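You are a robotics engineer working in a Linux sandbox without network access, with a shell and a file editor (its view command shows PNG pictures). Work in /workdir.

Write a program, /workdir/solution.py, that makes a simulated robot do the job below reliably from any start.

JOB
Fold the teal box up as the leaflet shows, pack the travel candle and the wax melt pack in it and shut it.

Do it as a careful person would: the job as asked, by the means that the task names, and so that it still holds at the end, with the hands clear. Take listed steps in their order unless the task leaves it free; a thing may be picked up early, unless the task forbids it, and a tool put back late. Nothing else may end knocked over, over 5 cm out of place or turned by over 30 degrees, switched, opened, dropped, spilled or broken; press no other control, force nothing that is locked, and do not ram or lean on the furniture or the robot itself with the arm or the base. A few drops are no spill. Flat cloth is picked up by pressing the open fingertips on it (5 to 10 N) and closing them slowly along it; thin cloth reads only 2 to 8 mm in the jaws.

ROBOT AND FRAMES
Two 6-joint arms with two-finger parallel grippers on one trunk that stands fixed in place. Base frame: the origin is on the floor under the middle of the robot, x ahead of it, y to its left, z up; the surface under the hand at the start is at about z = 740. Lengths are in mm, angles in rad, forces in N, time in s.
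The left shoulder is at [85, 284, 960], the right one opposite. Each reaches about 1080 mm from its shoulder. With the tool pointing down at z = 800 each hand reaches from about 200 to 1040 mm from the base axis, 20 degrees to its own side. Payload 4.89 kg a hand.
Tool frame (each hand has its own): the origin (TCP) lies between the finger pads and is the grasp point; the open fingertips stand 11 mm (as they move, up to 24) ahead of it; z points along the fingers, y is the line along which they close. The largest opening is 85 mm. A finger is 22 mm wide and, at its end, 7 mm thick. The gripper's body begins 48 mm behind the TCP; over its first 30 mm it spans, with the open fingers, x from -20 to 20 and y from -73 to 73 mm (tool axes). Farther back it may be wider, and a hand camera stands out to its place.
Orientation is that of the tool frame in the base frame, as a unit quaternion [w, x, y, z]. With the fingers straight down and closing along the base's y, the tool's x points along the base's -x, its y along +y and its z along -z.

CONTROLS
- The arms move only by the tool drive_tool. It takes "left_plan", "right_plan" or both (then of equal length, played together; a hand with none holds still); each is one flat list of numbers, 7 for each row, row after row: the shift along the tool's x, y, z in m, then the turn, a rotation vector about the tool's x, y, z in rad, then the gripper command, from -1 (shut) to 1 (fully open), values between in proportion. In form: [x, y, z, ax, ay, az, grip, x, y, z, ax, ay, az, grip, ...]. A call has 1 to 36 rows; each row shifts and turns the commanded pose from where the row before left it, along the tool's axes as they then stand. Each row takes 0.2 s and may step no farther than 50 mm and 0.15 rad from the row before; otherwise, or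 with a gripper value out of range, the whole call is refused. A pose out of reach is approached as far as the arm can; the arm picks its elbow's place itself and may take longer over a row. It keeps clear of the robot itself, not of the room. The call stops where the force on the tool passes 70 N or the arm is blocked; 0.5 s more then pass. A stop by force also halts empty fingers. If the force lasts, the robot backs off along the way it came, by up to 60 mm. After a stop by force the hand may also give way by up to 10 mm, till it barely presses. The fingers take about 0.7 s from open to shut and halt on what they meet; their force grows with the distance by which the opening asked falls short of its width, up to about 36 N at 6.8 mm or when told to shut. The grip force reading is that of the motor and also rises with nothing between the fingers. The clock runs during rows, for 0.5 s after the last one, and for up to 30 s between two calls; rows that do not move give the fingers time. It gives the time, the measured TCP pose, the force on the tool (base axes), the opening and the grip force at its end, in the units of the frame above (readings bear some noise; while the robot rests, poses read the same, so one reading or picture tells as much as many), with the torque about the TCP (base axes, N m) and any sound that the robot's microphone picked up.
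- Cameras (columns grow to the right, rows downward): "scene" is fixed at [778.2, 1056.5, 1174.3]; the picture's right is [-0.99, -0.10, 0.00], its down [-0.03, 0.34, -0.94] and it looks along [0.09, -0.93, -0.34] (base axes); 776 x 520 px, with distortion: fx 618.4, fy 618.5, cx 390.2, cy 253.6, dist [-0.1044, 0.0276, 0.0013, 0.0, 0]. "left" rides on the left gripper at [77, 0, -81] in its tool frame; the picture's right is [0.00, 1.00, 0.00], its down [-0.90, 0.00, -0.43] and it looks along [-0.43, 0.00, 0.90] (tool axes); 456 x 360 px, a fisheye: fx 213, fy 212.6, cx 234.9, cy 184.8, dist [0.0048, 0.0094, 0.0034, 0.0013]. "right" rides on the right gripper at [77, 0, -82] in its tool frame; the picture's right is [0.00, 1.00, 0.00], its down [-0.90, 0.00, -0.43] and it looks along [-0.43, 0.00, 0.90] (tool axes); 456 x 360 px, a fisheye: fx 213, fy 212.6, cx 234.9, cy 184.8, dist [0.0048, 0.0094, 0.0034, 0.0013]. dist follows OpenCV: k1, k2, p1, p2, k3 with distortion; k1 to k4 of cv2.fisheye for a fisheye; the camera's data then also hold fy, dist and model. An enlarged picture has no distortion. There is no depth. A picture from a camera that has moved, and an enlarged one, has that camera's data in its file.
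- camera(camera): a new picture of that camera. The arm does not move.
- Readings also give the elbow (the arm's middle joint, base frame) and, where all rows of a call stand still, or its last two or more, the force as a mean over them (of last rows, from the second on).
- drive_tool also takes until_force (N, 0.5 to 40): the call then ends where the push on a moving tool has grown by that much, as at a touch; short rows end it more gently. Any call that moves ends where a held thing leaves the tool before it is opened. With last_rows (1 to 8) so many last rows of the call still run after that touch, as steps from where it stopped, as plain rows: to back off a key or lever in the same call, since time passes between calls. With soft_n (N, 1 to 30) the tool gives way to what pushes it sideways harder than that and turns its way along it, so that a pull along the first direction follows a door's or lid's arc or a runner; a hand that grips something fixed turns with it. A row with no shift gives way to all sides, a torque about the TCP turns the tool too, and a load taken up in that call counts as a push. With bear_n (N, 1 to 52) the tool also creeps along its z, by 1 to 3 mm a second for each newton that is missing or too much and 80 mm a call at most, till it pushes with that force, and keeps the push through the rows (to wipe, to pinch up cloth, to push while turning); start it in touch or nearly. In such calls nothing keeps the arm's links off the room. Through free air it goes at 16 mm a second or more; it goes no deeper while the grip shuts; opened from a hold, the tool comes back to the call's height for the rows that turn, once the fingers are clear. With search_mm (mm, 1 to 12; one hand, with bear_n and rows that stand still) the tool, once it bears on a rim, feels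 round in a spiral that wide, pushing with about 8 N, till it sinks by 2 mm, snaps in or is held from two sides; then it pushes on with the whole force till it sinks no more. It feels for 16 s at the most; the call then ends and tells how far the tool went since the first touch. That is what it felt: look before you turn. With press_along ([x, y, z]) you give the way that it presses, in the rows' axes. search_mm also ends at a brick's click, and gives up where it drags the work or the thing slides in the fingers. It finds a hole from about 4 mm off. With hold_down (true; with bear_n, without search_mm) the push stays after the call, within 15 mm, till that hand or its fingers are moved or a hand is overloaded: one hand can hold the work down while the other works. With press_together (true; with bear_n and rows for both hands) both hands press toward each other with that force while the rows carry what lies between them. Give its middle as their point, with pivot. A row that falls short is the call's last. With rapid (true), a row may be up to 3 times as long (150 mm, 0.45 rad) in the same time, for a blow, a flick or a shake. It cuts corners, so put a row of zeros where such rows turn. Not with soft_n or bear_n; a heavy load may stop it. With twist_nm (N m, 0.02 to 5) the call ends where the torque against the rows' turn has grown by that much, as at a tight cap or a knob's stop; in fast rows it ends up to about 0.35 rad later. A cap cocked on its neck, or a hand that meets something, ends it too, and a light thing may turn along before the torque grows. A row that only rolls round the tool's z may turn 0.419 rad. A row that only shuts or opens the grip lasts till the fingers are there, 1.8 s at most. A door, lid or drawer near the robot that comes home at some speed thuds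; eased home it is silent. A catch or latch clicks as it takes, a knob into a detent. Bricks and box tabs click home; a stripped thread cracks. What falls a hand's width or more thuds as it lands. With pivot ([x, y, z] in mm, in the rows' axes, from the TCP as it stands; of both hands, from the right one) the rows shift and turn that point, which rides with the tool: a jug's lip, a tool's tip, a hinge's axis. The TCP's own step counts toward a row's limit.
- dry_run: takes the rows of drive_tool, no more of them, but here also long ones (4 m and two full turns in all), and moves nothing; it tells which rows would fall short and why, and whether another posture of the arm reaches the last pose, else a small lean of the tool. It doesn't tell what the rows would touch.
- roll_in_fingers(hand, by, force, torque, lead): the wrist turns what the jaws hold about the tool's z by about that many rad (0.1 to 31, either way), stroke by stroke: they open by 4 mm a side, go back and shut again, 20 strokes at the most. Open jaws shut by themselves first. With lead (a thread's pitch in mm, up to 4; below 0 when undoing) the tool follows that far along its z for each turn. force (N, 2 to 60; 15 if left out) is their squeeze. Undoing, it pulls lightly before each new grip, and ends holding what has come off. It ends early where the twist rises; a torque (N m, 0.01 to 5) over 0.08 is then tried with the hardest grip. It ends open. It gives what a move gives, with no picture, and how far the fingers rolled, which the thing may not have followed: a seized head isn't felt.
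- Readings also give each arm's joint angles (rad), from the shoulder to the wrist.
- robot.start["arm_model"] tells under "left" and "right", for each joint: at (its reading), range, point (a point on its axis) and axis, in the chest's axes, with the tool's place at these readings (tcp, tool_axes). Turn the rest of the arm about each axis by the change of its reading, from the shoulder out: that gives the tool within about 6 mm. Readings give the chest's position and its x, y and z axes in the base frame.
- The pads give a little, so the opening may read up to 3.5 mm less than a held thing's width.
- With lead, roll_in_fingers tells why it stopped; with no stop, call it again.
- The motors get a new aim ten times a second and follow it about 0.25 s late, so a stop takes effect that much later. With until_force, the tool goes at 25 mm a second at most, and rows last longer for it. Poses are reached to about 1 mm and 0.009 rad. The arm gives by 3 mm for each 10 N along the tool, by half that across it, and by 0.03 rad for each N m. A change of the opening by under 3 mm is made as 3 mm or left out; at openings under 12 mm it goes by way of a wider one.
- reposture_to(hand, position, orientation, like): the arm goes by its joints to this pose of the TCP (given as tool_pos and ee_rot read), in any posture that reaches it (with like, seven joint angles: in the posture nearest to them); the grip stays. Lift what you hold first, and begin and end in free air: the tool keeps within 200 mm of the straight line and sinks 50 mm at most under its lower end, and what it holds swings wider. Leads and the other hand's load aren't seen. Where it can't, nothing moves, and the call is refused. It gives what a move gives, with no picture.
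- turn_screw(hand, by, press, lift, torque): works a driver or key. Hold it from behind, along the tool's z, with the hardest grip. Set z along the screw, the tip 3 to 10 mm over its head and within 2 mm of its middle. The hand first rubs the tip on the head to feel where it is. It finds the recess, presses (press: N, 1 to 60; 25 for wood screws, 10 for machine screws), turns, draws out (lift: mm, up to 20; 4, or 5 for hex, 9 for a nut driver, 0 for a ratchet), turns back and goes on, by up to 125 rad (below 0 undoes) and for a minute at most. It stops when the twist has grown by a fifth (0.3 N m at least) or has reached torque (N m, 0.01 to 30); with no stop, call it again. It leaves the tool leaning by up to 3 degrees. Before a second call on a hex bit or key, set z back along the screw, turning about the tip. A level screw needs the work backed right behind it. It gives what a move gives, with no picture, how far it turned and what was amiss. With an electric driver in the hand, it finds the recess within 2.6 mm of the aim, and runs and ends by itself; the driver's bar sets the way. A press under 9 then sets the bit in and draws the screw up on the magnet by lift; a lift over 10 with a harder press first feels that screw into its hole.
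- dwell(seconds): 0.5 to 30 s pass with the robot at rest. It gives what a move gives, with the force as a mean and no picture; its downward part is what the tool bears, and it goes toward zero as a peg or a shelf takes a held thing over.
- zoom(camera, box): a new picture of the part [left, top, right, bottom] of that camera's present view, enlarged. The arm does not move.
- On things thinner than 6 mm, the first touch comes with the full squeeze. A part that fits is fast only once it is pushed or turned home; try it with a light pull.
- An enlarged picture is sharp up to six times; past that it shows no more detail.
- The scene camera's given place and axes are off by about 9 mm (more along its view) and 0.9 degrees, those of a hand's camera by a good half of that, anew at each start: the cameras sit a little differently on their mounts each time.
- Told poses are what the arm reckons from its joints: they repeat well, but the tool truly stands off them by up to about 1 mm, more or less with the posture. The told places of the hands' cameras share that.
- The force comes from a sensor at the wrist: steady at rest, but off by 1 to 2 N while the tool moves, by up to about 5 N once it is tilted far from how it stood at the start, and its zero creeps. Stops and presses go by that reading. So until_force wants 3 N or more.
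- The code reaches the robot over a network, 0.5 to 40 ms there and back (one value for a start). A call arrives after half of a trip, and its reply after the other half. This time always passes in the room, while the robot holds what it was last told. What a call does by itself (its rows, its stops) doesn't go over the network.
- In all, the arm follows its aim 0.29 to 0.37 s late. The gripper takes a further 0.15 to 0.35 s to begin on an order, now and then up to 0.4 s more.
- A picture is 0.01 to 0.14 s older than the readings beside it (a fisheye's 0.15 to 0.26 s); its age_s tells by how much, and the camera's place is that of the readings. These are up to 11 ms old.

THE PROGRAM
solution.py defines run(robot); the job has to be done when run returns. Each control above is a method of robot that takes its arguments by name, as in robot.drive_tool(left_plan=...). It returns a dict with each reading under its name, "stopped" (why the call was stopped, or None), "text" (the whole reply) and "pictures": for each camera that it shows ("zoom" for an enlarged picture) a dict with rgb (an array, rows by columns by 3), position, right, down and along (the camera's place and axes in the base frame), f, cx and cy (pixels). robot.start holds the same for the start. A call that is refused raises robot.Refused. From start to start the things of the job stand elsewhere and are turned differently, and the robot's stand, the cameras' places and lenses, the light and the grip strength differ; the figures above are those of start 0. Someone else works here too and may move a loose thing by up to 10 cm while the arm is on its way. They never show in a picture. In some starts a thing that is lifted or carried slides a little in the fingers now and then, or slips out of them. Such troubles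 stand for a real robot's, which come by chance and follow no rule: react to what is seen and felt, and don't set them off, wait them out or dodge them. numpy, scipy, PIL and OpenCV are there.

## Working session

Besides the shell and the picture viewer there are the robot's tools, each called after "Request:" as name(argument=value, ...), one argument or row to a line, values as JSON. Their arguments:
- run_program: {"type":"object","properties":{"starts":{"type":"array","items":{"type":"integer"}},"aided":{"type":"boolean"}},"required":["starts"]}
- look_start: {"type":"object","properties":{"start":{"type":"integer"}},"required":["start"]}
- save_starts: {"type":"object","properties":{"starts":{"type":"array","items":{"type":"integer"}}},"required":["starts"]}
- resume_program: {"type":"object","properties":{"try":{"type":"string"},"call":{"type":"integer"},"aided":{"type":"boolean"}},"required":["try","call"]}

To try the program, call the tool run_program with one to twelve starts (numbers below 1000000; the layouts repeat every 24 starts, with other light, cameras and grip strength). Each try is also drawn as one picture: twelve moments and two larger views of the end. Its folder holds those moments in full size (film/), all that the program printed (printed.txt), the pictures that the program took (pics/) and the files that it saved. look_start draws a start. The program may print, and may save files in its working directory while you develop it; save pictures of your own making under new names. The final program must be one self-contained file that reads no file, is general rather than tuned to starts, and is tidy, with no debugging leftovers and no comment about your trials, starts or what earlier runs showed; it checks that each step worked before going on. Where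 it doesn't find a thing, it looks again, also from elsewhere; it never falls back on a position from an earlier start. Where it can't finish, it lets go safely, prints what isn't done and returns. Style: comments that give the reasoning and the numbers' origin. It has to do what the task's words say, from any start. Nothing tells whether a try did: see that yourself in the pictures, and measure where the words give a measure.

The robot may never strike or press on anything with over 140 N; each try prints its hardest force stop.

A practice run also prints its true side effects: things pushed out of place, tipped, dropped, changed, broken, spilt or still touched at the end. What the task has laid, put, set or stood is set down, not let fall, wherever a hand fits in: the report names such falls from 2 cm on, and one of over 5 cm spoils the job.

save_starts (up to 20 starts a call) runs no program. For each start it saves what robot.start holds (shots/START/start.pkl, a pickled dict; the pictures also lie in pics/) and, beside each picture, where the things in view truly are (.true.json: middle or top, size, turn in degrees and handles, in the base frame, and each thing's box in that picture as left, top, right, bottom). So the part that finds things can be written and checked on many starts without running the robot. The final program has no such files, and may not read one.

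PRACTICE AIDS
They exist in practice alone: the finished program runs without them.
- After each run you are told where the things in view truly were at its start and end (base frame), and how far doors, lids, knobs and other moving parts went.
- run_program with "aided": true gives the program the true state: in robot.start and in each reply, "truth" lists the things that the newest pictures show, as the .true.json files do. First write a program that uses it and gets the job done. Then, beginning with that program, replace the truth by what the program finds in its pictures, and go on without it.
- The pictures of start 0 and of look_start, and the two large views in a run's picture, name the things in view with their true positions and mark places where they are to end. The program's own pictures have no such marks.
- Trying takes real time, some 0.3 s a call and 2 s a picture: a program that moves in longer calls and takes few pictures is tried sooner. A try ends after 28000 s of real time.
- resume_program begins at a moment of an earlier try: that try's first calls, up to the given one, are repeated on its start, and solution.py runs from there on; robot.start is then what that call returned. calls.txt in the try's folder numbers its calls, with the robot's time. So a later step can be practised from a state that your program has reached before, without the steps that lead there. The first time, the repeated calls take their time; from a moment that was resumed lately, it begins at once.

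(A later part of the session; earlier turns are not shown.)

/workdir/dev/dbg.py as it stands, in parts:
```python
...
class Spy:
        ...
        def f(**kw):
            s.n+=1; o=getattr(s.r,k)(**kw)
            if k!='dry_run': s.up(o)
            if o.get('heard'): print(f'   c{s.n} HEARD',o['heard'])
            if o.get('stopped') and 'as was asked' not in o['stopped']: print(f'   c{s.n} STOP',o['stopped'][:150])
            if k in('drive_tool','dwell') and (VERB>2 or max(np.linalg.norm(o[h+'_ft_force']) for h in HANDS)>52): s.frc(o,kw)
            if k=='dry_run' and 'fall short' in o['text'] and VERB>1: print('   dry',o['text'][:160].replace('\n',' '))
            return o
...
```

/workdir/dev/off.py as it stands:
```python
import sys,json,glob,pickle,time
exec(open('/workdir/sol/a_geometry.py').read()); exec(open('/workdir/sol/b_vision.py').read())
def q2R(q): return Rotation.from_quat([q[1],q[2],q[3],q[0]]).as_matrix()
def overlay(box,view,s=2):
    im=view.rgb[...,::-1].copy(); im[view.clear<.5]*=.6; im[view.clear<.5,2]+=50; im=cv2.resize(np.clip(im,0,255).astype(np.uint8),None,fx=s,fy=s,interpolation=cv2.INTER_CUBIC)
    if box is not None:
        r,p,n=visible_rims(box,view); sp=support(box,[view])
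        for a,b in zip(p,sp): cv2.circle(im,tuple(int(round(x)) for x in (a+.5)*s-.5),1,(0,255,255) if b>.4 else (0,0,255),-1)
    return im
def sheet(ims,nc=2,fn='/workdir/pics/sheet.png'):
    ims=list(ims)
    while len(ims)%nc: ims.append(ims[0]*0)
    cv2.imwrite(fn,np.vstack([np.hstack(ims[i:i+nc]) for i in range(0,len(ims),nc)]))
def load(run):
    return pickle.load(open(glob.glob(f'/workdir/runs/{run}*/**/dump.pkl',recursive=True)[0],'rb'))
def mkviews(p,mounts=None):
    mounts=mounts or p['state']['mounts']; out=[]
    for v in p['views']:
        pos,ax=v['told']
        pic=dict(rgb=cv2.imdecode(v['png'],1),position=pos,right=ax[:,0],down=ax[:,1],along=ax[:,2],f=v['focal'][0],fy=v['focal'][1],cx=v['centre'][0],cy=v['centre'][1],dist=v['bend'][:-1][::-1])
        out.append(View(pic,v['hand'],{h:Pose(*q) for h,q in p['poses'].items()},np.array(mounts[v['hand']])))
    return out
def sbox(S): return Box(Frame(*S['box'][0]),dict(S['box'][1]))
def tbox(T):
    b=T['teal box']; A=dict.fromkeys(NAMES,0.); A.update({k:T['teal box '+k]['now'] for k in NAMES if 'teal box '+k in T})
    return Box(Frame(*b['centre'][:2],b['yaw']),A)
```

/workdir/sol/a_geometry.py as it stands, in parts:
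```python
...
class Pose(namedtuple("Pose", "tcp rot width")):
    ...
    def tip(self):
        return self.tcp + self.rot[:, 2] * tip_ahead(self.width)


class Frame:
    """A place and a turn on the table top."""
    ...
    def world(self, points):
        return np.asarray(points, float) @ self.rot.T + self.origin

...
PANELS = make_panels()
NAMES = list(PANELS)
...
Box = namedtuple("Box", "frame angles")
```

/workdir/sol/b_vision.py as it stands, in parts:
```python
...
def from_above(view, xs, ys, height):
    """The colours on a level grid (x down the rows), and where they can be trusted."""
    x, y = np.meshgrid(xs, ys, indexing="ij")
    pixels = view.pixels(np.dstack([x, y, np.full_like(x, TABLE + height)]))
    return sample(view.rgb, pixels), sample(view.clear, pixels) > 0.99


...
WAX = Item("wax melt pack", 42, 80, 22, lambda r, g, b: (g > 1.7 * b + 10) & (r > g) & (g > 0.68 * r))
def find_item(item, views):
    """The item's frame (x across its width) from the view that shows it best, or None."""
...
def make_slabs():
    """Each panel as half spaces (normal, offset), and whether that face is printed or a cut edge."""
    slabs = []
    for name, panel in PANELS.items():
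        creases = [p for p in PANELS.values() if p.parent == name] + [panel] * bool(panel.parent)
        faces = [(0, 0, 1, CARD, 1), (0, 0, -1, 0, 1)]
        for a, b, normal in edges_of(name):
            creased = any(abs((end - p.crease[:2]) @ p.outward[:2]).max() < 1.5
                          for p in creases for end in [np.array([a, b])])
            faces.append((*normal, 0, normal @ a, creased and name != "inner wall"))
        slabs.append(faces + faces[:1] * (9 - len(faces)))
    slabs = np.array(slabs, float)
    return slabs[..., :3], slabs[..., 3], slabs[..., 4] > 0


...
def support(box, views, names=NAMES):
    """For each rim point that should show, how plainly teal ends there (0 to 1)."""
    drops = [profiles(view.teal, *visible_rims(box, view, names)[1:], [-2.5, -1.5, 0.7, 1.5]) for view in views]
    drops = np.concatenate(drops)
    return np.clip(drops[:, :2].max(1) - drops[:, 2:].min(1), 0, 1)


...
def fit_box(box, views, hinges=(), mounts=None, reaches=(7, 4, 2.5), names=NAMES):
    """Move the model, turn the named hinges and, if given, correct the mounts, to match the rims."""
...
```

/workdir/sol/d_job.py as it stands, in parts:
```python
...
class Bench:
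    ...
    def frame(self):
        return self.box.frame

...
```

Request:
resume_program(
  try="044_start19",
  call=267,
  aided=true,
)

```text
start 19: the program ran to its end; ended at 600 s after 36 calls; force stops 0; side effects: wax melt pack was let fall 4 cm into its place; picture: runs/045_start19/film.png
truly, at the start (base frame, mm): teal box middle [720.0, -17.0, 741.0], turned -99.0 degrees; travel candle middle [789.0, 356.0, 754.0], turned 40.0 degrees; teal box inside top [722.0, -18.0, 743.0], turned -99.0 degrees; wax melt pack middle [746.0, -217.0, 751.0], turned -139.0 degrees; teal box right front ear middle [618.0, -105.0, 741.0], turned to -0.0 degrees (shut 90.0, open 0.0); teal box right side middle [704.0, -118.0, 741.0], turned to 0.0 degrees (shut 90.0, open 0.0); teal box left front ear middle [651.0, 97.0, 741.0], turned to -0.0 degrees (shut 90.0, open 0.0); teal box right back ear middle [787.0, -131.0, 741.0], turned to 0.0 degrees (shut 90.0, open 0.0); teal box wall top middle [613.0, 0.0, 741.0], turned to -0.0 degrees (shut 90.0, open 0.0); teal box front wall middle [636.0, -4.0, 741.0], turned to -0.0 degrees (shut 90.0, open 0.0); teal box inner wall middle [589.0, 3.0, 741.0], turned to 0.0 degrees (shut 90.0, open 0.0); teal box left side middle [736.0, 83.0, 741.0], turned to 0.0 degrees (shut 90.0, open 0.0); teal box right lid wing middle [870.0, -135.0, 741.0], turned to 0.0 degrees (shut 90.0, open 0.0); teal box back wall middle [804.0, -31.0, 741.0], turned to -0.0 degrees (shut 90.0, open 0.0); teal box left back ear middle [819.0, 70.0, 741.0], turned to 0.0 degrees (shut 90.0, open 0.0)
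truly, at the end (base frame, mm): teal box middle [637.0, 1.0, 741.0], turned 90.0 degrees; travel candle middle [633.0, 34.0, 757.0], turned 124.0 degrees; teal box inside top [635.0, 1.0, 743.0], turned 90.0 degrees; wax melt pack middle [628.0, -33.0, 754.0], turned -90.0 degrees; teal box right lid wing middle [511.0, 78.0, 825.0], turned to 94.4 degrees (shut 90.0, open 0.0); teal box left lid wing middle [510.0, -74.0, 825.0], turned to 93.4 degrees (shut 90.0, open 0.0); teal box right side middle [638.0, 83.0, 762.0], turned to 90.5 degrees (shut 90.0, open 0.0); teal box left side middle [636.0, -81.0, 762.0], turned to 88.7 degrees (shut 90.0, open 0.0); teal box right back ear middle [576.0, 60.0, 762.0], turned to 88.2 degrees (shut 90.0, open 0.0); teal box left back ear middle [575.0, -57.0, 762.0], turned to 88.4 degrees (shut 90.0, open 0.0); teal box lid flap middle [460.0, 3.0, 870.0], turned to 43.0 degrees (shut 90.0, open 0.0); teal box lid middle [502.0, 3.0, 812.0], turned to 0.5 degrees (shut 90.0, open 0.0); teal box back wall middle [558.0, 2.0, 756.0], turned to 44.5 degrees (shut 90.0, open 0.0); teal box wall top middle [698.0, 1.0, 783.0], turned to 85.0 degrees (shut 90.0, open 0.0); teal box inner wall middle [694.0, 1.0, 763.0], turned to 94.0 degrees (shut 90.0, open 0.0); teal box front wall middle [701.0, 1.0, 762.0], turned to 89.3 degrees (shut 90.0, open 0.0)
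truly, parts that move: teal box right front ear turns from 90 (shut) to 0 (open) degrees: -0 at the start, -62 to 155 on the way, 89.5 at the end; teal box right side turns from 90 (shut) to 0 (open) degrees: 0 at the start, 0 to 155.6 on the way, 90.5 at the end; teal box left front ear turns from 90 (shut) to 0 (open) degrees: -0 at the start, -42.5 to 156.4 on the way, 89.5 at the end; teal box right back ear turns from 90 (shut) to 0 (open) degrees: 0 at the start, -61.9 to 154.2 on the way, 88.2 at the end; teal box wall top turns from 90 (shut) to 0 (open) degrees: -0 at the start, -0 to 98.5 on the way, 85 at the end; teal box front wall turns from 90 (shut) to 0 (open) degrees: -0 at the start, -0.1 to 90.8 on the way, 89.3 at the end; teal box inner wall turns from 90 (shut) to 0 (open) degrees: 0 at the start, 0 to 108 on the way, 94 at the end; teal box left side turns from 90 (shut) to 0 (open) degrees: 0 at the start, 0 to 150.1 on the way, 88.7 at the end
,11) ff21,27
   c280 t564 L(39,5,45)w62 F(0,0,1) R(-333,90,200)w0 F(-0,-0,0) box(637,1,89) t(33,5,17) w(-339,43,11) ff0,27
   c281 t565 L(39,5,55)w62 F(1,0,-0) R(-333,90,200)w0 F(-0,-0,0) box(637,1,89) t(33,5,17) w(-339,43,11) ff0,28
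   c282 t566 L(39,5,65)w62 F(-0,0,0) R(-333,90,200)w0 F(-0,-0,0) box(637,1,89) t(33,5,17) w(-339,43,11) ff0,28
   c283 t567 L(39,5,80)w62 F(0,-0,-0) R(-333,90,200)w0 F(0,-0,0) box(637,1,89) t(33,5,17) w(-339,43,11) ff0,28
   c284 t568 L(39,5,95)w62 F(1,-0,-0) R(-333,90,200)w0 F(0,-0,0) box(637,1,89) t(33,5,17) w(-339,43,11) ff0,28
   c285 t569 L(38,5,175)w62 F(0,0,-0) R(-333,90,200)w0 F(-0,-0,0) box(637,1,89) t(33,5,17) w(-339,43,11) ff0,27
   c287 t573 L(327,101,201)w0 F(-0,0,0) R(-333,90,200)w0 F(-0,-0,-0) box(637,1,89) t(33,5,17) w(-339,43,11) ff29,28
   c287 items tra[631.0, 40.0] err[-2.0, 6.0] z17 wax[590.0, -340.0] err[2.0, -3.0],0 z11
   c289 t576 L(327,101,201)w0 F(0,0,-0) R(-342,41,130)w66 F(-0,-0,0) box(637,1,89) t(33,5,17) w(-339,43,11) ff29,0
   c291 t577 L(327,101,201)w0 F(0,-0,0) R(-343,41,56)w66 F(0,-0,-0) box(637,1,89) t(33,5,17) w(-339,43,11) ff29,0
   c292 t580 L(327,101,201)w0 F(0,0,0) R(-343,41,12)w66 F(0,-0,0) box(637,1,89) t(33,5,17) w(-339,43,11) ff29,0
   c293 t582 L(327,101,201)w0 F(-0,-0,-0) R(-342,41,7)w42 F(0,-0,1) box(637,1,89) t(33,5,17) w(-340,44,11) ff30,9
   c293 picked wax melt pack right w41.7 F9.1 lean0
   c294 t587 L(327,101,201)w0 F(0,-0,0) R(-34,6,112)w42 F(-0,-0,-1) box(637,1,89) t(33,5,17) w(-33,10,116) ff29,10
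   c295 t590 L(327,101,201)w0 F(-0,-0,-0) R(-34,4,46)w42 F(0,0,-0) box(637,1,89) t(33,5,17) w(-34,8,50) ff28,10
   c296 t592 L(329,96,201)w0 F(0,-0,0) R(-34,5,47)w50 F(0,-0,0) box(637,1,90) t(33,4,17) w(-34,9,14) ff28,0
   c297 t593 L(329,96,201)w0 F(0,0,-0) R(-34,5,57)w50 F(0,-1,-0) box(637,1,90) t(33,4,17) w(-34,9,14) ff29,0
   c298 t594 L(329,96,201)w0 F(0,-0,0) R(-34,5,67)w50 F(0,-0,-0) box(637,1,90) t(33,4,17) w(-34,9,14) ff29,0
   c299 t595 L(329,96,201)w0 F(0,-0,-0) R(-34,5,83)w50 F(0,0,-0) box(637,1,90) t(33,4,17) w(-34,9,14) ff30,0
   c300 t596 L(329,96,201)w0 F(0,-0,0) R(-34,5,98)w50 F(0,-0,-0) box(637,1,90) t(33,4,17) w(-34,9,14) ff29,0
   c301 t597 L(329,96,201)w0 F(0,-0,-0) R(-34,5,178)w50 F(0,-0,0) box(637,1,90) t(33,4,17) w(-34,9,14) ff29,0
   c303 t600 L(329,96,201)w0 F(0,-0,-0) R(-331,95,201)w0 F(1,-0,0) box(637,1,90) t(33,4,17) w(-34,9,14) ff29,27
   c303 items tra[631.0, 40.0] err[-2.0, 6.0] z17 wax[633.0, -34.0] err[5.0, -1.0],0 z14
## done c303 t600 real196
```

```bash
cd /workdir; python3 - <<'E'
exec(open('dev/off.py').read())
D=load('044_start13')
ims=[]
for p in D['pics']:
    if 330<p['n']<366:
        t=p['truth']['wax melt pack']; v=mkviews(p); f=find_item(WAX,v)
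        print(p['n'],t['centre'],t['yaw'],p['state']['places'],f and (f.origin.round(),round(f.yaw)),[round(q[2],1) for q in p['poses'].values()])
        ims+=[overlay(None,x,1) for x in v]
sheet(ims,3)
E
```

```text
332 [733.0, -339.0, 751.0] 90.0 {'travel candle': [735.2, 457.8, 90.0], 'wax melt pack': [736.7, -340.2, 90.0]} None [77.5, 0.0]
340 [733.0, -339.0, 751.0] 90.0 {'travel candle': [737.5, 460.0, 90.0], 'wax melt pack': [736.7, -340.2, 90.0]} None [61.2, 0.0]
344 [733.0, -339.0, 751.0] 90.0 {'travel candle': [774.6, 36.8, 153.4], 'wax melt pack': [736.7, -340.2, 90.0]} (array([ 736., -339.,  740.]), 90) [0.0, 66.3]
352 [801.0, -322.0, 751.0] 91.0 {'travel candle': [774.6, 36.8, 153.4], 'wax melt pack': [736.0, -339.5, 90.0]} (array([ 804., -322.,  740.]), 90) [0.0, 66.3]
356 [801.0, -322.0, 751.0] 91.0 {'travel candle': [774.6, 36.8, 153.4], 'wax melt pack': [803.5, -322.2, 90.0]} (array([ 804., -323.,  740.]), 91) [0.0, 66.6]
364 [773.0, -36.0, 754.0] 89.0 {'travel candle': [774.6, 36.8, 153.4], 'wax melt pack': [803.5, -322.6, 91.4]} (array([776., -37., 740.]), 88) [0.0, 50.0]
```

View /workdir/pics/sheet.png

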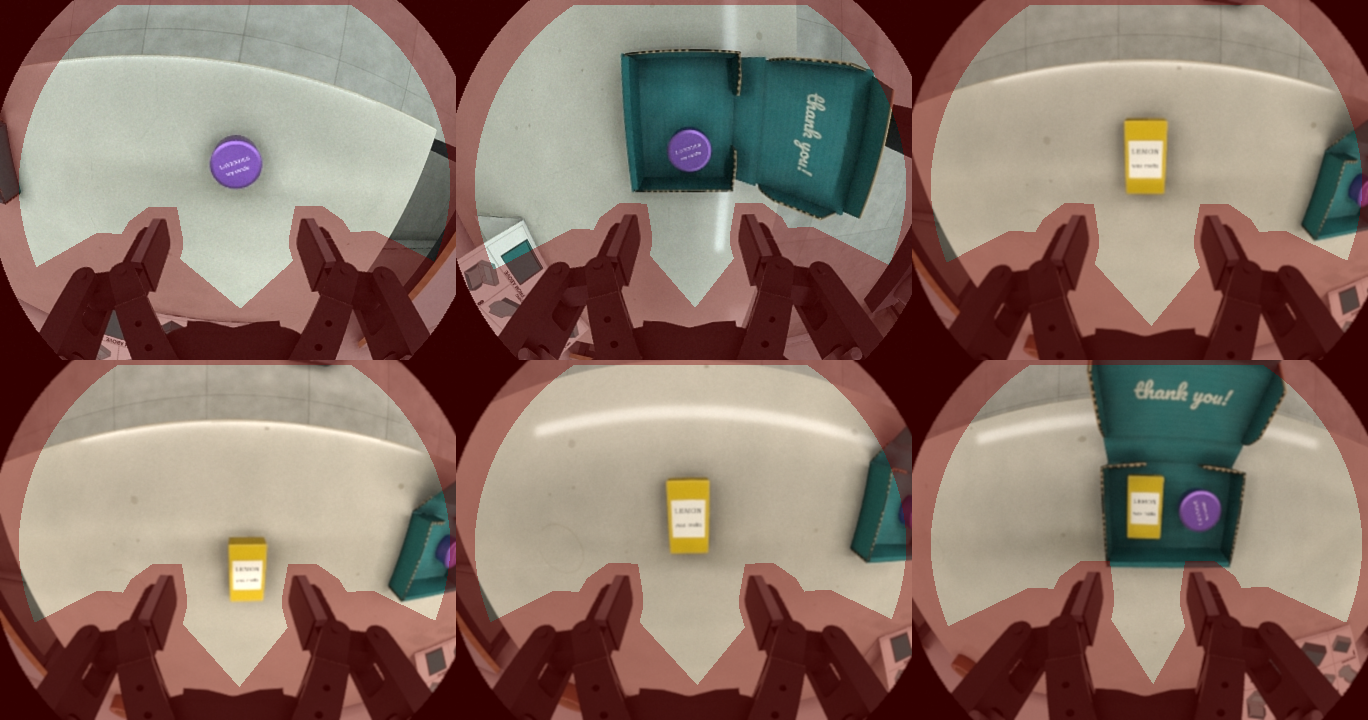

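View /workdir/runs/044_start9/film.png

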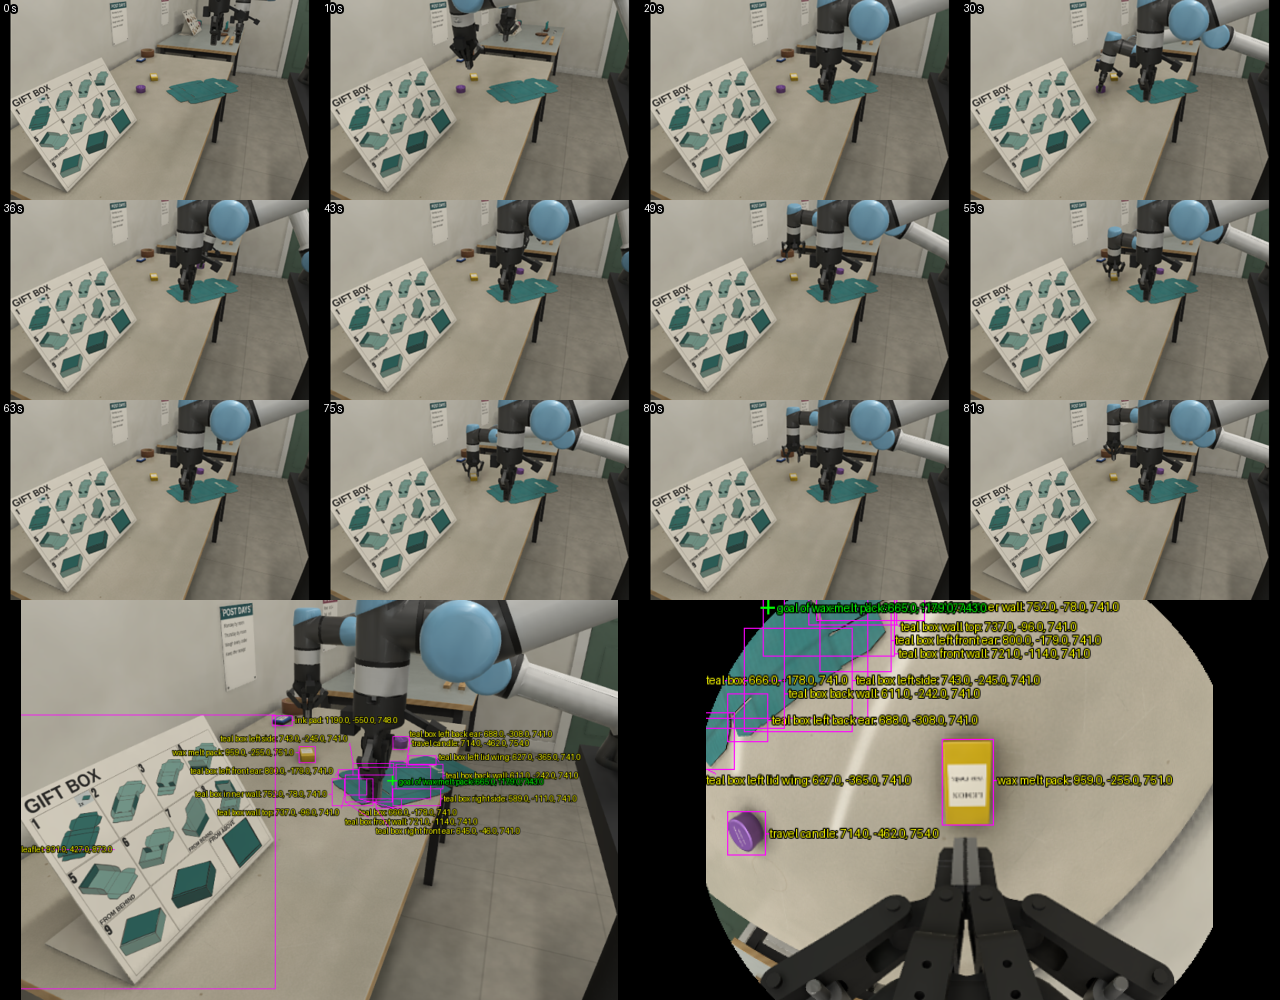

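```bash
cd /workdir; python3 - <<'E'
import json,glob
exec(open('dev/off.py').read())
ims=[]
for run in ('044_start9','044_start13','044_start19','044_start1'):
    D=load(run); xs,ys=np.arange(400,1400.,4),np.arange(-900,900.,4); acc=0;w=0
    for p in D['pics'][:3]:
        for v in mkviews(p,D['pics'][3]['state']['mounts']):
            rgb,c=from_above(v,xs,ys,0); acc=acc+rgb*c[...,None]; w=w+c[...,None]
    im=(acc/np.maximum(w,1))[::-1,::-1,::-1].astype(np.uint8).copy()
    for y in range(-800,801,200): cv2.line(im,(int((900-y)/4),240),(int((900-y)/4),250),(0,0,255))
    ims.append(cv2.resize(im,None,fx=1.5,fy=1.5))
sheet(ims,2)
seen={}
for s in range(24):
    T={}
    for f in glob.glob(f'shots/{s}/**/*.true.json',recursive=True):
        j=json.load(open(f)); j=j if isinstance(j,list) else j.get('things',j)
        for t in j: T[t['name']]=t
    print(s,{k[:8]:[round(x) for x in (t.get('centre') or t.get('middle') or t.get('top'))[:2]] for k,t in T.items() if not k.startswith('teal box ')},round(T['teal box']['yaw']), round(T['wax melt pack']['yaw']) if 'wax melt pack' in T else '')
E
```

```text
0 {'teal box': [783, 195], 'travel c': [912, 409], 'wax melt': [905, -80]} 68 -58
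1 {'teal box': [758, 51], 'travel c': [919, 281], 'wax melt': [1036, 7], 'leaflet': [1103, 351]} 20 -150
2 {'teal box': [777, -17], 'travel c': [902, 254], 'wax melt': [869, -218]} -107 143
3 {'teal box': [671, -78], 'travel c': [882, -6], 'wax melt': [886, -116]} -24 71
4 {'teal box': [694, 57], 'travel c': [719, 297], 'wax melt': [886, -186]} -86 -28
5 {'teal box': [770, -168], 'travel c': [630, 52], 'wax melt': [755, -412]} -126 -127
6 {'teal box': [726, -68], 'travel c': [995, -157], 'wax melt': [963, -33]} 153 -175
7 {'teal box': [726, -53], 'travel c': [911, 210], 'wax melt': [1033, -80]} 32 89
8 {'teal box': [676, 20], 'travel c': [1004, 14], 'wax melt': [667, -294]} -153 96
9 {'teal box': [666, -178], 'travel c': [949, -58], 'wax melt': [957, -256]} 139 -150
10 {'teal box': [768, 116], 'travel c': [713, 342], 'wax melt': [955, 26], 'leaflet': [1003, 463]} 144 -57
11 {'teal box': [792, -145], 'travel c': [691, 135], 'wax melt': [919, -314], 'leaflet': [991, 284]} -81 99
12 {'teal box': [734, -19], 'travel c': [760, 417], 'wax melt': [990, -10]} -18 146
13 {'teal box': [777, 95], 'travel c': [1005, 93], 'wax melt': [1002, -79]} 22 88
14 {'teal box': [817, 89], 'travel c': [933, 242], 'wax melt': [829, -325]} 131 88
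15 {'teal box': [735, -130], 'travel c': [817, 123], 'wax melt': [739, -315]} -105 -130
16 {'teal box': [830, 32], 'travel c': [926, 209], 'wax melt': [785, -204]} 60 12
17 {'teal box': [759, 154], 'travel c': [942, 380], 'wax melt': [945, -148]} -127 101
18 {'teal box': [713, 0], 'travel c': [932, 168], 'wax melt': [967, 31]} -154 -104
19 {'teal box': [720, -17], 'travel c': [789, 356], 'wax melt': [746, -217]} -99 -139
20 {'teal box': [776, -45], 'travel c': [940, -46], 'wax melt': [950, -335]} -12 -42
21 {'teal box': [719, -193], 'travel c': [808, 87], 'wax melt': [910, -343]} -81 -166
22 {'teal box': [750, -100], 'travel c': [614, 104], 'wax melt': [712, -354]} -49 98
23 {'teal box': [716, -115], 'travel c': [922, 155], 'wax melt': [853, -262]} -83 161
```

View /workdir/pics/sheet.png

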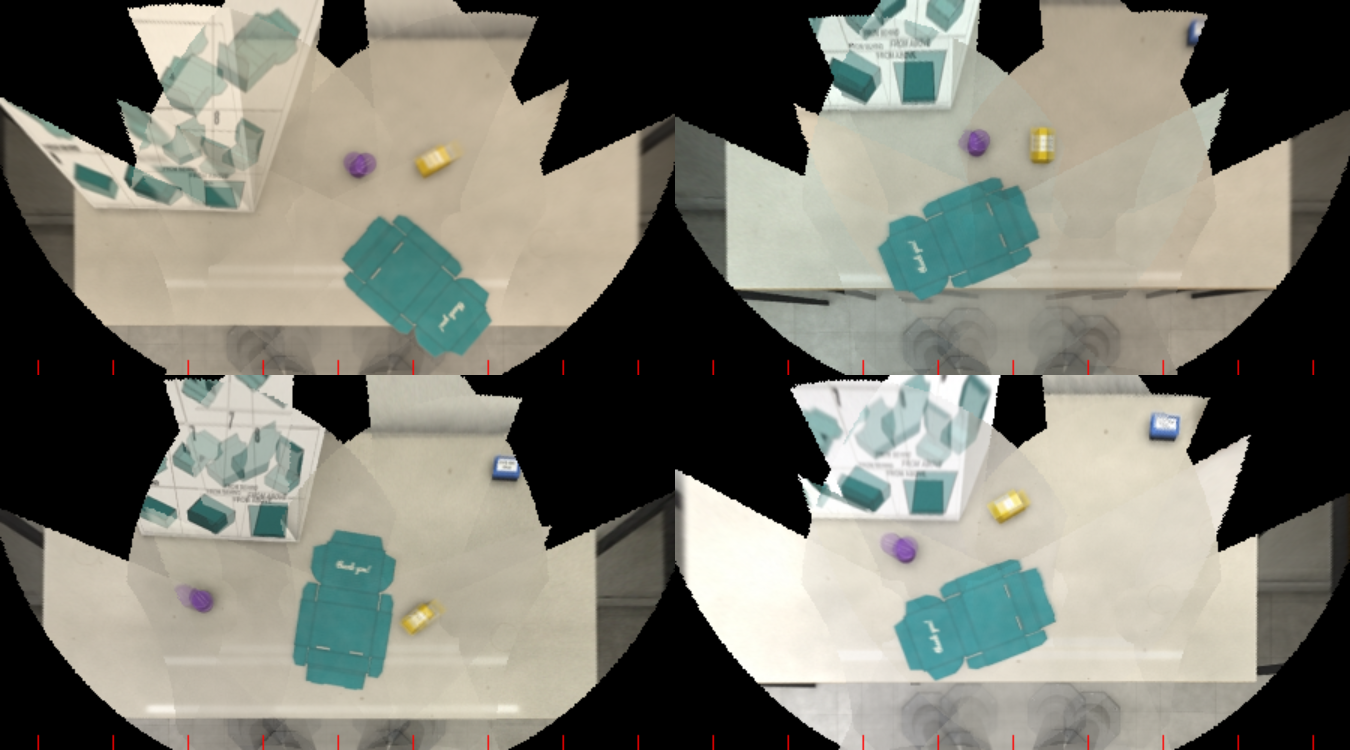

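```bash
cd /workdir; python3 - <<'E'
exec(open('dev/off.py').read())
ims=[]
for run in ('044_start1','044_start13','044_start19'):
    D=load(run)
    for p in D['pics']:
        if len(p['views'])==1 and p['state']['loose'] is not None and p['state']['box']:
            h=p['views'][0]['hand']; tip=Pose(*p['poses'][h]).tip
            if tip[2]>775: continue
            v=mkviews(p); b=sbox(p['state']); f=fit_box(b,v,p['state']['loose']); s=support(f,v)>.4; s0=support(b,v)>.4
            marks=[(x,y,0) for x in(-124,124) for y in(0,150)]
            # the same with the box moved
            res=[]
            for dx,dy,da in((20,0,0),(0,20,0),(-40,30,0),(0,0,12),(-14,-14,0)):
                bb=Box(Frame(b.frame.origin[0]+dx,b.frame.origin[1]+dy,b.frame.yaw+da),b.angles); ff=fit_box(bb,v,p['state']['loose']); ss=support(ff,v)>.4
                res.append('%.2f/%d/%.0f'%(ss.mean(),len(ss),abs(ff.frame.world(marks)-bb.frame.world(marks)).max()))
            print(run[-3:],p['n'],'pre%.2f fit%.2f/%d'%(s0.mean(),s.mean(),len(s)),'off%.1f'%abs(f.frame.world(marks)-b.frame.world(marks)).max(),res)
            if s.mean()<.66 and len(ims)<4: ims.append(overlay(f,v[0],1.5))
sheet(ims,2)
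E
```

```text
rt1 121 pre0.35 fit0.70/185 off5.0 ['0.70/185/15', '0.16/186/16', '0.10/176/8', '0.15/185/14', '0.57/193/12']
rt1 136 pre0.82 fit0.77/173 off1.3 ['0.80/170/19', '0.32/176/16', '0.10/230/13', '0.19/177/16', '0.78/170/16']
rt1 151 pre0.89 fit0.88/159 off1.4 ['0.90/159/21', '0.19/172/12', '0.13/195/8', '0.23/168/33', '0.36/146/16']
rt1 166 pre0.43 fit0.79/199 off5.2 ['0.77/199/15', '0.25/162/13', '0.05/178/6', '0.20/175/12', '0.56/206/12']
rt1 181 pre0.52 fit0.76/107 off2.6 ['0.78/107/21', '0.30/109/14', '0.13/108/11', '0.51/100/50', '0.58/108/16']
rt1 220 pre0.23 fit0.63/134 off4.4 ['0.48/146/6', '0.20/123/5', '0.02/100/2', '0.15/150/14', '0.36/136/11']
rt1 235 pre0.61 fit0.72/133 off2.2 ['0.51/138/8', '0.20/146/7', '0.08/123/21', '0.27/122/27', '0.15/116/8']
rt1 250 pre0.65 fit0.51/140 off3.4 ['0.69/135/23', '0.33/141/18', '0.19/150/93', '0.14/140/13', '0.66/134/14']
rt1 260 pre0.65 fit0.60/139 off3.2 ['0.66/130/23', '0.35/137/17', '0.17/151/86', '0.15/139/13', '0.67/129/14']
rt1 270 pre0.67 fit0.54/138 off3.6 ['0.69/132/23', '0.38/138/18', '0.17/148/87', '0.14/139/13', '0.64/130/14']
t13 113 pre0.78 fit0.71/175 off2.5 ['0.72/175/18', '0.14/176/15', '0.04/179/3', '0.20/174/14', '0.66/178/13']
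t13 128 pre0.91 fit0.90/172 off0.4 ['0.86/171/19', '0.16/192/7', '0.08/219/11', '0.38/173/27', '0.90/172/14']
t13 143 pre0.87 fit0.90/158 off1.4 ['0.78/159/17', '0.16/177/10', '0.11/198/5', '0.14/168/11', '0.91/159/15']
t13 158 pre0.69 fit0.80/169 off1.6 ['0.81/170/20', '0.26/156/17', '0.09/178/7', '0.36/183/35', '0.75/183/13']
t13 173 pre0.74 fit0.86/102 off2.2 ['0.85/102/21', '0.24/103/15', '0.13/103/19', '0.63/82/54', '0.54/109/13']
t13 212 pre0.44 fit0.64/138 off5.4 ['0.48/154/6', '0.20/123/6', '0.09/103/14', '0.15/149/15', '0.62/137/13']
t13 227 pre0.76 fit0.77/121 off1.3 ['0.66/130/12', '0.21/135/8', '0.03/137/12', '0.13/125/14', '0.16/97/34']
t13 242 pre0.68 fit0.77/116 off1.3 ['0.64/127/12', '0.46/119/15', '0.14/125/51', '0.24/139/13', '0.46/129/25']
t13 258 pre0.70 fit0.71/77 off0.6 ['0.22/60/42', '0.31/75/18', '0.00/92/0', '0.71/77/34', '0.01/73/1']
t13 270 pre0.27 fit0.89/106 off4.2 ['0.34/111/5', '0.29/108/16', '0.25/150/31', '0.62/108/32', '0.89/106/18']
t13 285 pre0.39 fit0.90/107 off2.4 ['0.31/108/7', '0.77/107/18', '0.12/123/49', '0.45/106/34', '0.24/107/2']
t13 300 pre0.36 fit0.85/106 off1.5 ['0.25/111/6', '0.39/108/13', '0.28/133/10', '0.51/118/34', '0.21/103/3']
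t13 314 pre0.50 fit0.74/88 off3.1 ['0.37/95/6', '0.55/87/19', '0.03/119/3', '0.48/97/35', '0.04/69/5']
t19 55 pre0.21 fit0.83/181 off4.0 ['0.85/179/21', '0.78/179/16', '0.03/176/11', '0.37/180/24', '0.82/180/18']
t19 70 pre0.34 fit0.90/163 off3.6 ['0.88/163/20', '0.18/167/8', '0.10/220/9', '0.88/165/35', '0.90/163/15']
t19 85 pre0.28 fit0.93/156 off3.1 ['0.92/157/19', '0.17/170/5', '0.09/211/9', '0.40/120/27', '0.94/157/15']
t19 100 pre0.30 fit0.89/177 off3.4 ['0.92/177/22', '0.44/155/15', '0.08/175/12', '0.24/185/17', '0.89/180/17']
t19 115 pre0.54 fit0.93/108 off2.3 ['0.75/112/21', '0.70/111/18', '0.16/103/28', '0.63/104/36', '0.86/111/16']
t19 154 pre0.06 fit0.72/127 off4.0 ['0.70/128/15', '0.22/113/6', '0.07/120/11', '0.09/128/10', '0.29/131/18']
t19 169 pre0.28 fit0.83/132 off3.5 ['0.60/139/12', '0.19/149/3', '0.07/121/22', '0.11/138/10', '0.43/110/15']
t19 184 pre0.54 fit0.83/139 off3.4 ['0.84/140/20', '0.51/142/20', '0.12/155/58', '0.24/139/13', '0.82/141/14']
t19 200 pre0.32 fit0.68/78 off3.8 ['0.29/80/5', '0.29/79/16', '0.01/109/5', '0.41/81/27', '0.00/78/0']
t19 212 pre0.23 fit0.93/109 off3.6 ['0.33/111/7', '0.17/107/3', '0.07/127/8', '0.11/114/14', '0.93/109/17']
t19 227 pre0.19 fit0.91/106 off4.2 ['0.31/107/7', '0.36/113/10', '0.11/120/41', '0.48/106/30', '0.71/105/15']
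t19 242 pre0.18 fit0.84/105 off3.8 ['0.39/102/5', '0.12/108/9', '0.28/131/12', '0.46/104/30', '0.24/101/6']
t19 256 pre0.20 fit0.82/96 off4.7 ['0.31/95/37', '0.18/131/16', '0.08/103/14', '0.44/103/30', '0.52/106/10']
```

View /workdir/pics/sheet.png

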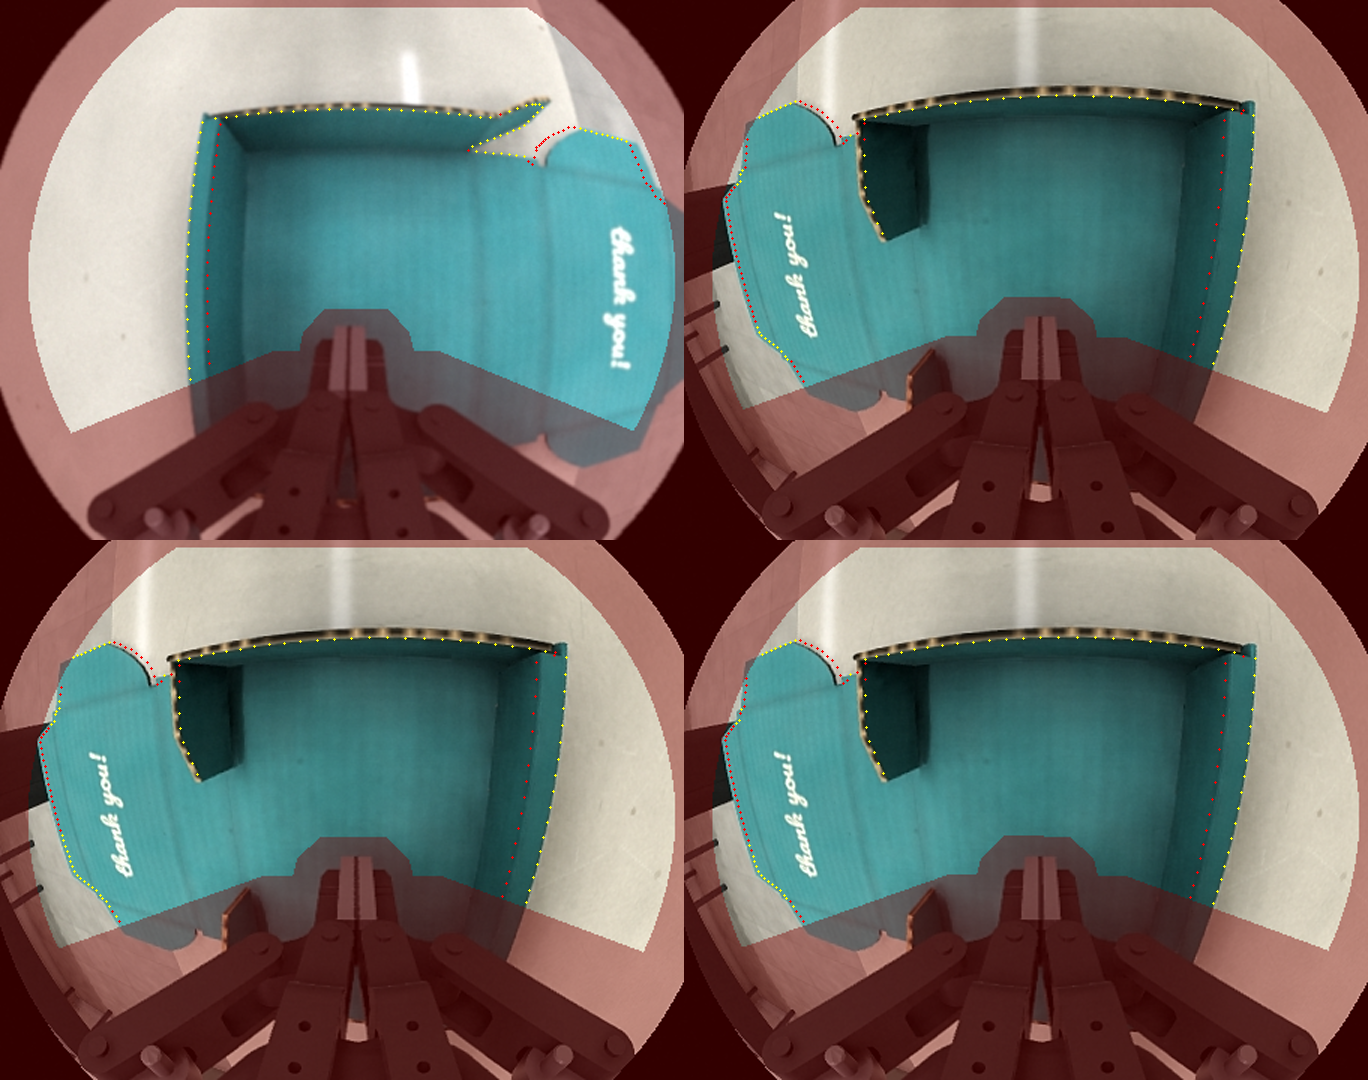

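```bash
cd /workdir; cat > /tmp/t.py <<'E'
exec(open('dev/off.py').read())
iw=NAMES.index('inner wall')
for run in ('044_start1','044_start13','044_start19'):
    D=load(run); tot=[]
    for p in D['pics']:
        if p['state']['box'] and p['state']['box'][1]['front wall']>45:
            v=mkviews(p); b=sbox(p['state'])
            b=fit_box(b,v,p['state']['loose']); s=support(b,v,['inner wall']); a=support(b,v)
            if (a>.4).mean()>.5: tot.append((p['n'],len(v),len(s),round((s>.4).mean(),2) if len(s) else 0))
    print(run,tot)
E
python3 /tmp/t.py
```

```text
044_start1 [(196, 2, 53, np.float64(0.02)), (199, 2, 0, 0), (208, 2, 4, np.float64(0.0)), (211, 2, 46, np.float64(0.02)), (218, 2, 27, np.float64(0.04)), (220, 1, 21, np.float64(0.0)), (230, 2, 30, np.float64(0.03)), (233, 2, 26, np.float64(0.04)), (235, 1, 21, np.float64(0.0)), (245, 2, 25, np.float64(0.04)), (248, 2, 5, np.float64(0.2)), (250, 1, 16, np.float64(0.0)), (255, 2, 2, np.float64(0.0)), (258, 2, 4, np.float64(0.5)), (260, 1, 16, np.float64(0.0)), (265, 2, 0, 0), (268, 2, 2, np.float64(1.0)), (270, 1, 16, np.float64(0.0))]
044_start13 [(188, 2, 57, np.float64(0.04)), (191, 2, 0, 0), (200, 2, 2, np.float64(0.5)), (203, 2, 44, np.float64(0.05)), (210, 2, 31, np.float64(0.06)), (212, 1, 21, np.float64(0.0)), (222, 2, 27, np.float64(0.07)), (225, 2, 26, np.float64(0.08)), (227, 1, 21, np.float64(0.0)), (237, 2, 30, np.float64(0.07)), (240, 2, 2, np.float64(1.0)), (242, 1, 15, np.float64(0.0)), (253, 2, 3, np.float64(0.67)), (256, 2, 2, np.float64(1.0)), (258, 1, 15, np.float64(0.0)), (268, 2, 2, np.float64(1.0)), (270, 1, 0, 0), (280, 2, 6, np.float64(0.33)), (283, 2, 2, np.float64(1.0)), (285, 1, 0, 0), (295, 2, 2, np.float64(1.0)), (298, 2, 2, np.float64(1.0)), (300, 1, 0, 0), (309, 2, 2, np.float64(1.0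)), (312, 2, 4, np.float64(0.5)), (314, 1, 15, np.float64(0.0)), (325, 2, 6, np.float64(0.33)), (328, 2, 25, np.float64(0.08)), (332, 1, 0, 0), (340, 1, 25, np.float64(0.0)), (344, 1, 0, 0), (352, 1, 2, np.float64(1.0)), (356, 1, 0, 0), (364, 1, 1, np.float64(1.0)), (368, 2, 0, 0), (377, 2, 0, 0), (391, 2, 0, 0)]
044_start19 [(130, 2, 54, np.float64(0.0)), (133, 2, 0, 0), (142, 2, 1, np.float64(1.0)), (145, 2, 37, np.float64(0.0)), (152, 2, 22, np.float64(0.05)), (154, 1, 18, np.float64(0.0)), (164, 2, 22, np.float64(0.05)), (167, 2, 22, np.float64(0.0)), (169, 1, 20, np.float64(0.0)), (179, 2, 20, np.float64(0.0)), (182, 2, 2, np.float64(0.5)), (184, 1, 14, np.float64(0.0)), (195, 2, 2, np.float64(0.0)), (198, 2, 2, np.float64(0.5)), (200, 1, 14, np.float64(0.0)), (210, 2, 2, np.float64(0.5)), (212, 1, 0, 0), (222, 2, 2, np.float64(0.5)), (225, 2, 2, np.float64(0.5)), (227, 1, 0, 0), (237, 2, 2, np.float64(0.5)), (240, 2, 2, np.float64(0.5)), (242, 1, 0, 0), (251, 2, 2, np.float64(0.5)), (254, 2, 2, np.float64(0.5)), (256, 1, 14, np.float64(0.0)), (267, 2, 2, np.float64(0.5)), (270, 2, 14, np.float64(0.07)), (274, 1, 0, 0), (282, 1, 20, np.float64(0.0)), (294, 1, 1, np.float64(0.0)), (298, 2, 2, np.float64(1.0)), (307, 2, 2, np.float64(1.0)), (321, 2, 2, np.float64(1.0))]/tmp/t.py:9: RuntimeWarning: Mean of empty slice.
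  if (a>.4).mean()>.5: tot.append((p['n'],len(v),len(s),round((s>.4).mean(),2) if len(s) else 0))
numpy/_core/_methods.py:144: RuntimeWarning: invalid value encountered in scalar divide
  ret = ret.dtype.type(ret / rcount)
```

```bash
cd /workdir; python3 - <<'E'
s=open('sol/b_vision.py').read()
s=s.replace("""        creases = [p for p in PANELS.values() if p.parent == name] + [panel] * bool(panel.parent)
""","""        creases = [p for n, p in PANELS.items() if name in (n, p.parent) and p.parent and "tab" not in n]
""").replace("""normal @ a, creased and name != "inner wall"))""","""normal @ a, creased))""")
open('sol/b_vision.py','w').write(s)
E
cat > /tmp/t.py <<'E'
exec(open('dev/off.py').read())
for run in ('044_start1','044_start13','044_start19'):
    D=load(run); tot=[]
    for p in D['pics']:
        if p['state']['box'] and p['state']['box'][1]['front wall']>45:
            v=mkviews(p); b=sbox(p['state'])
            b=fit_box(b,v,p['state']['loose']); a=support(b,v); t=tbox(p['truth'])
            if len(a)>20: tot.append('%d/%d:%.2f(%d)e%.0f'%(p['n'],len(v),(a>.4).mean(),len(a),np.linalg.norm(t.frame.origin-b.frame.origin)))
    print(run,*tot)
E
python3 /tmp/t.py
```

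```text
044_start1 196/2:0.93(541)e2 199/2:0.94(519)e1 208/2:0.93(514)e1 211/2:0.89(546)e2 218/2:0.88(560)e1 220/1:0.74(113)e6 230/2:0.89(552)e1 233/2:0.89(552)e2 235/1:0.86(112)e4 245/2:0.87(545)e1 248/2:0.89(523)e1 250/1:0.58(124)e3 255/2:0.92(506)e0 258/2:0.88(515)e1 260/1:0.67(123)e3 265/2:0.91(493)e0 268/2:0.86(521)e1 270/1:0.61(122)e3
044_start13 188/2:0.91(532)e1 191/2:0.94(492)e1 200/2:0.93(510)e1 203/2:0.84(533)e2 210/2:0.88(549)e2 212/1:0.76(117)e4 222/2:0.89(546)e2 225/2:0.89(544)e2 227/1:0.95(98)e2 237/2:0.89(540)e2 240/2:0.86(532)e1 242/1:0.88(101)e2 253/2:0.84(468)e2 256/2:0.82(456)e2 258/1:0.89(62)e3 268/2:0.89(554)e0 270/1:0.89(106)e3 280/2:0.91(618)e0 283/2:0.90(615)e0 285/1:0.90(107)e2 295/2:0.89(615)e0 298/2:0.91(645)e0 300/1:0.85(106)e2 309/2:0.87(614)e0 312/2:0.82(586)e0 314/1:0.89(73)e3 325/2:0.75(471)e2 328/2:0.79(459)e1 340/1:0.82(216)e2 344/1:0.95(131)e1 352/1:0.93(137)e1 356/1:0.81(115)e1 364/1:0.84(144)e1 368/2:0.93(467)e1 377/2:0.81(394)e2 391/2:0.87(384)e2
044_start19 130/2:0.86(539)e1 133/2:0.97(463)e2 142/2:0.97(475)e2 145/2:0.84(539)e1 152/2:0.87(545)e0 154/1:0.84(109)e6 164/2:0.89(547)e1 167/2:0.87(547)e1 169/1:0.98(112)e4 179/2:0.88(539)e1 182/2:0.89(541)e1 184/1:0.93(125)e4 195/2:0.87(490)e1 198/2:0.90(478)e2 200/1:0.83(64)e4 210/2:0.90(567)e2 212/1:0.93(110)e6 222/2:0.91(592)e3 225/2:0.90(609)e2 227/1:0.91(106)e5 237/2:0.91(616)e2 240/2:0.91(650)e2 242/1:0.84(105)e4 251/2:0.91(623)e2 254/2:0.91(611)e3 256/1:0.96(82)e4 267/2:0.63(493)e0 270/2:0.91(517)e1 282/1:0.97(212)e3 294/1:0.97(144)e2 298/2:0.93(422)e3 307/2:0.88(389)e2 321/2:0.95(387)e1
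```

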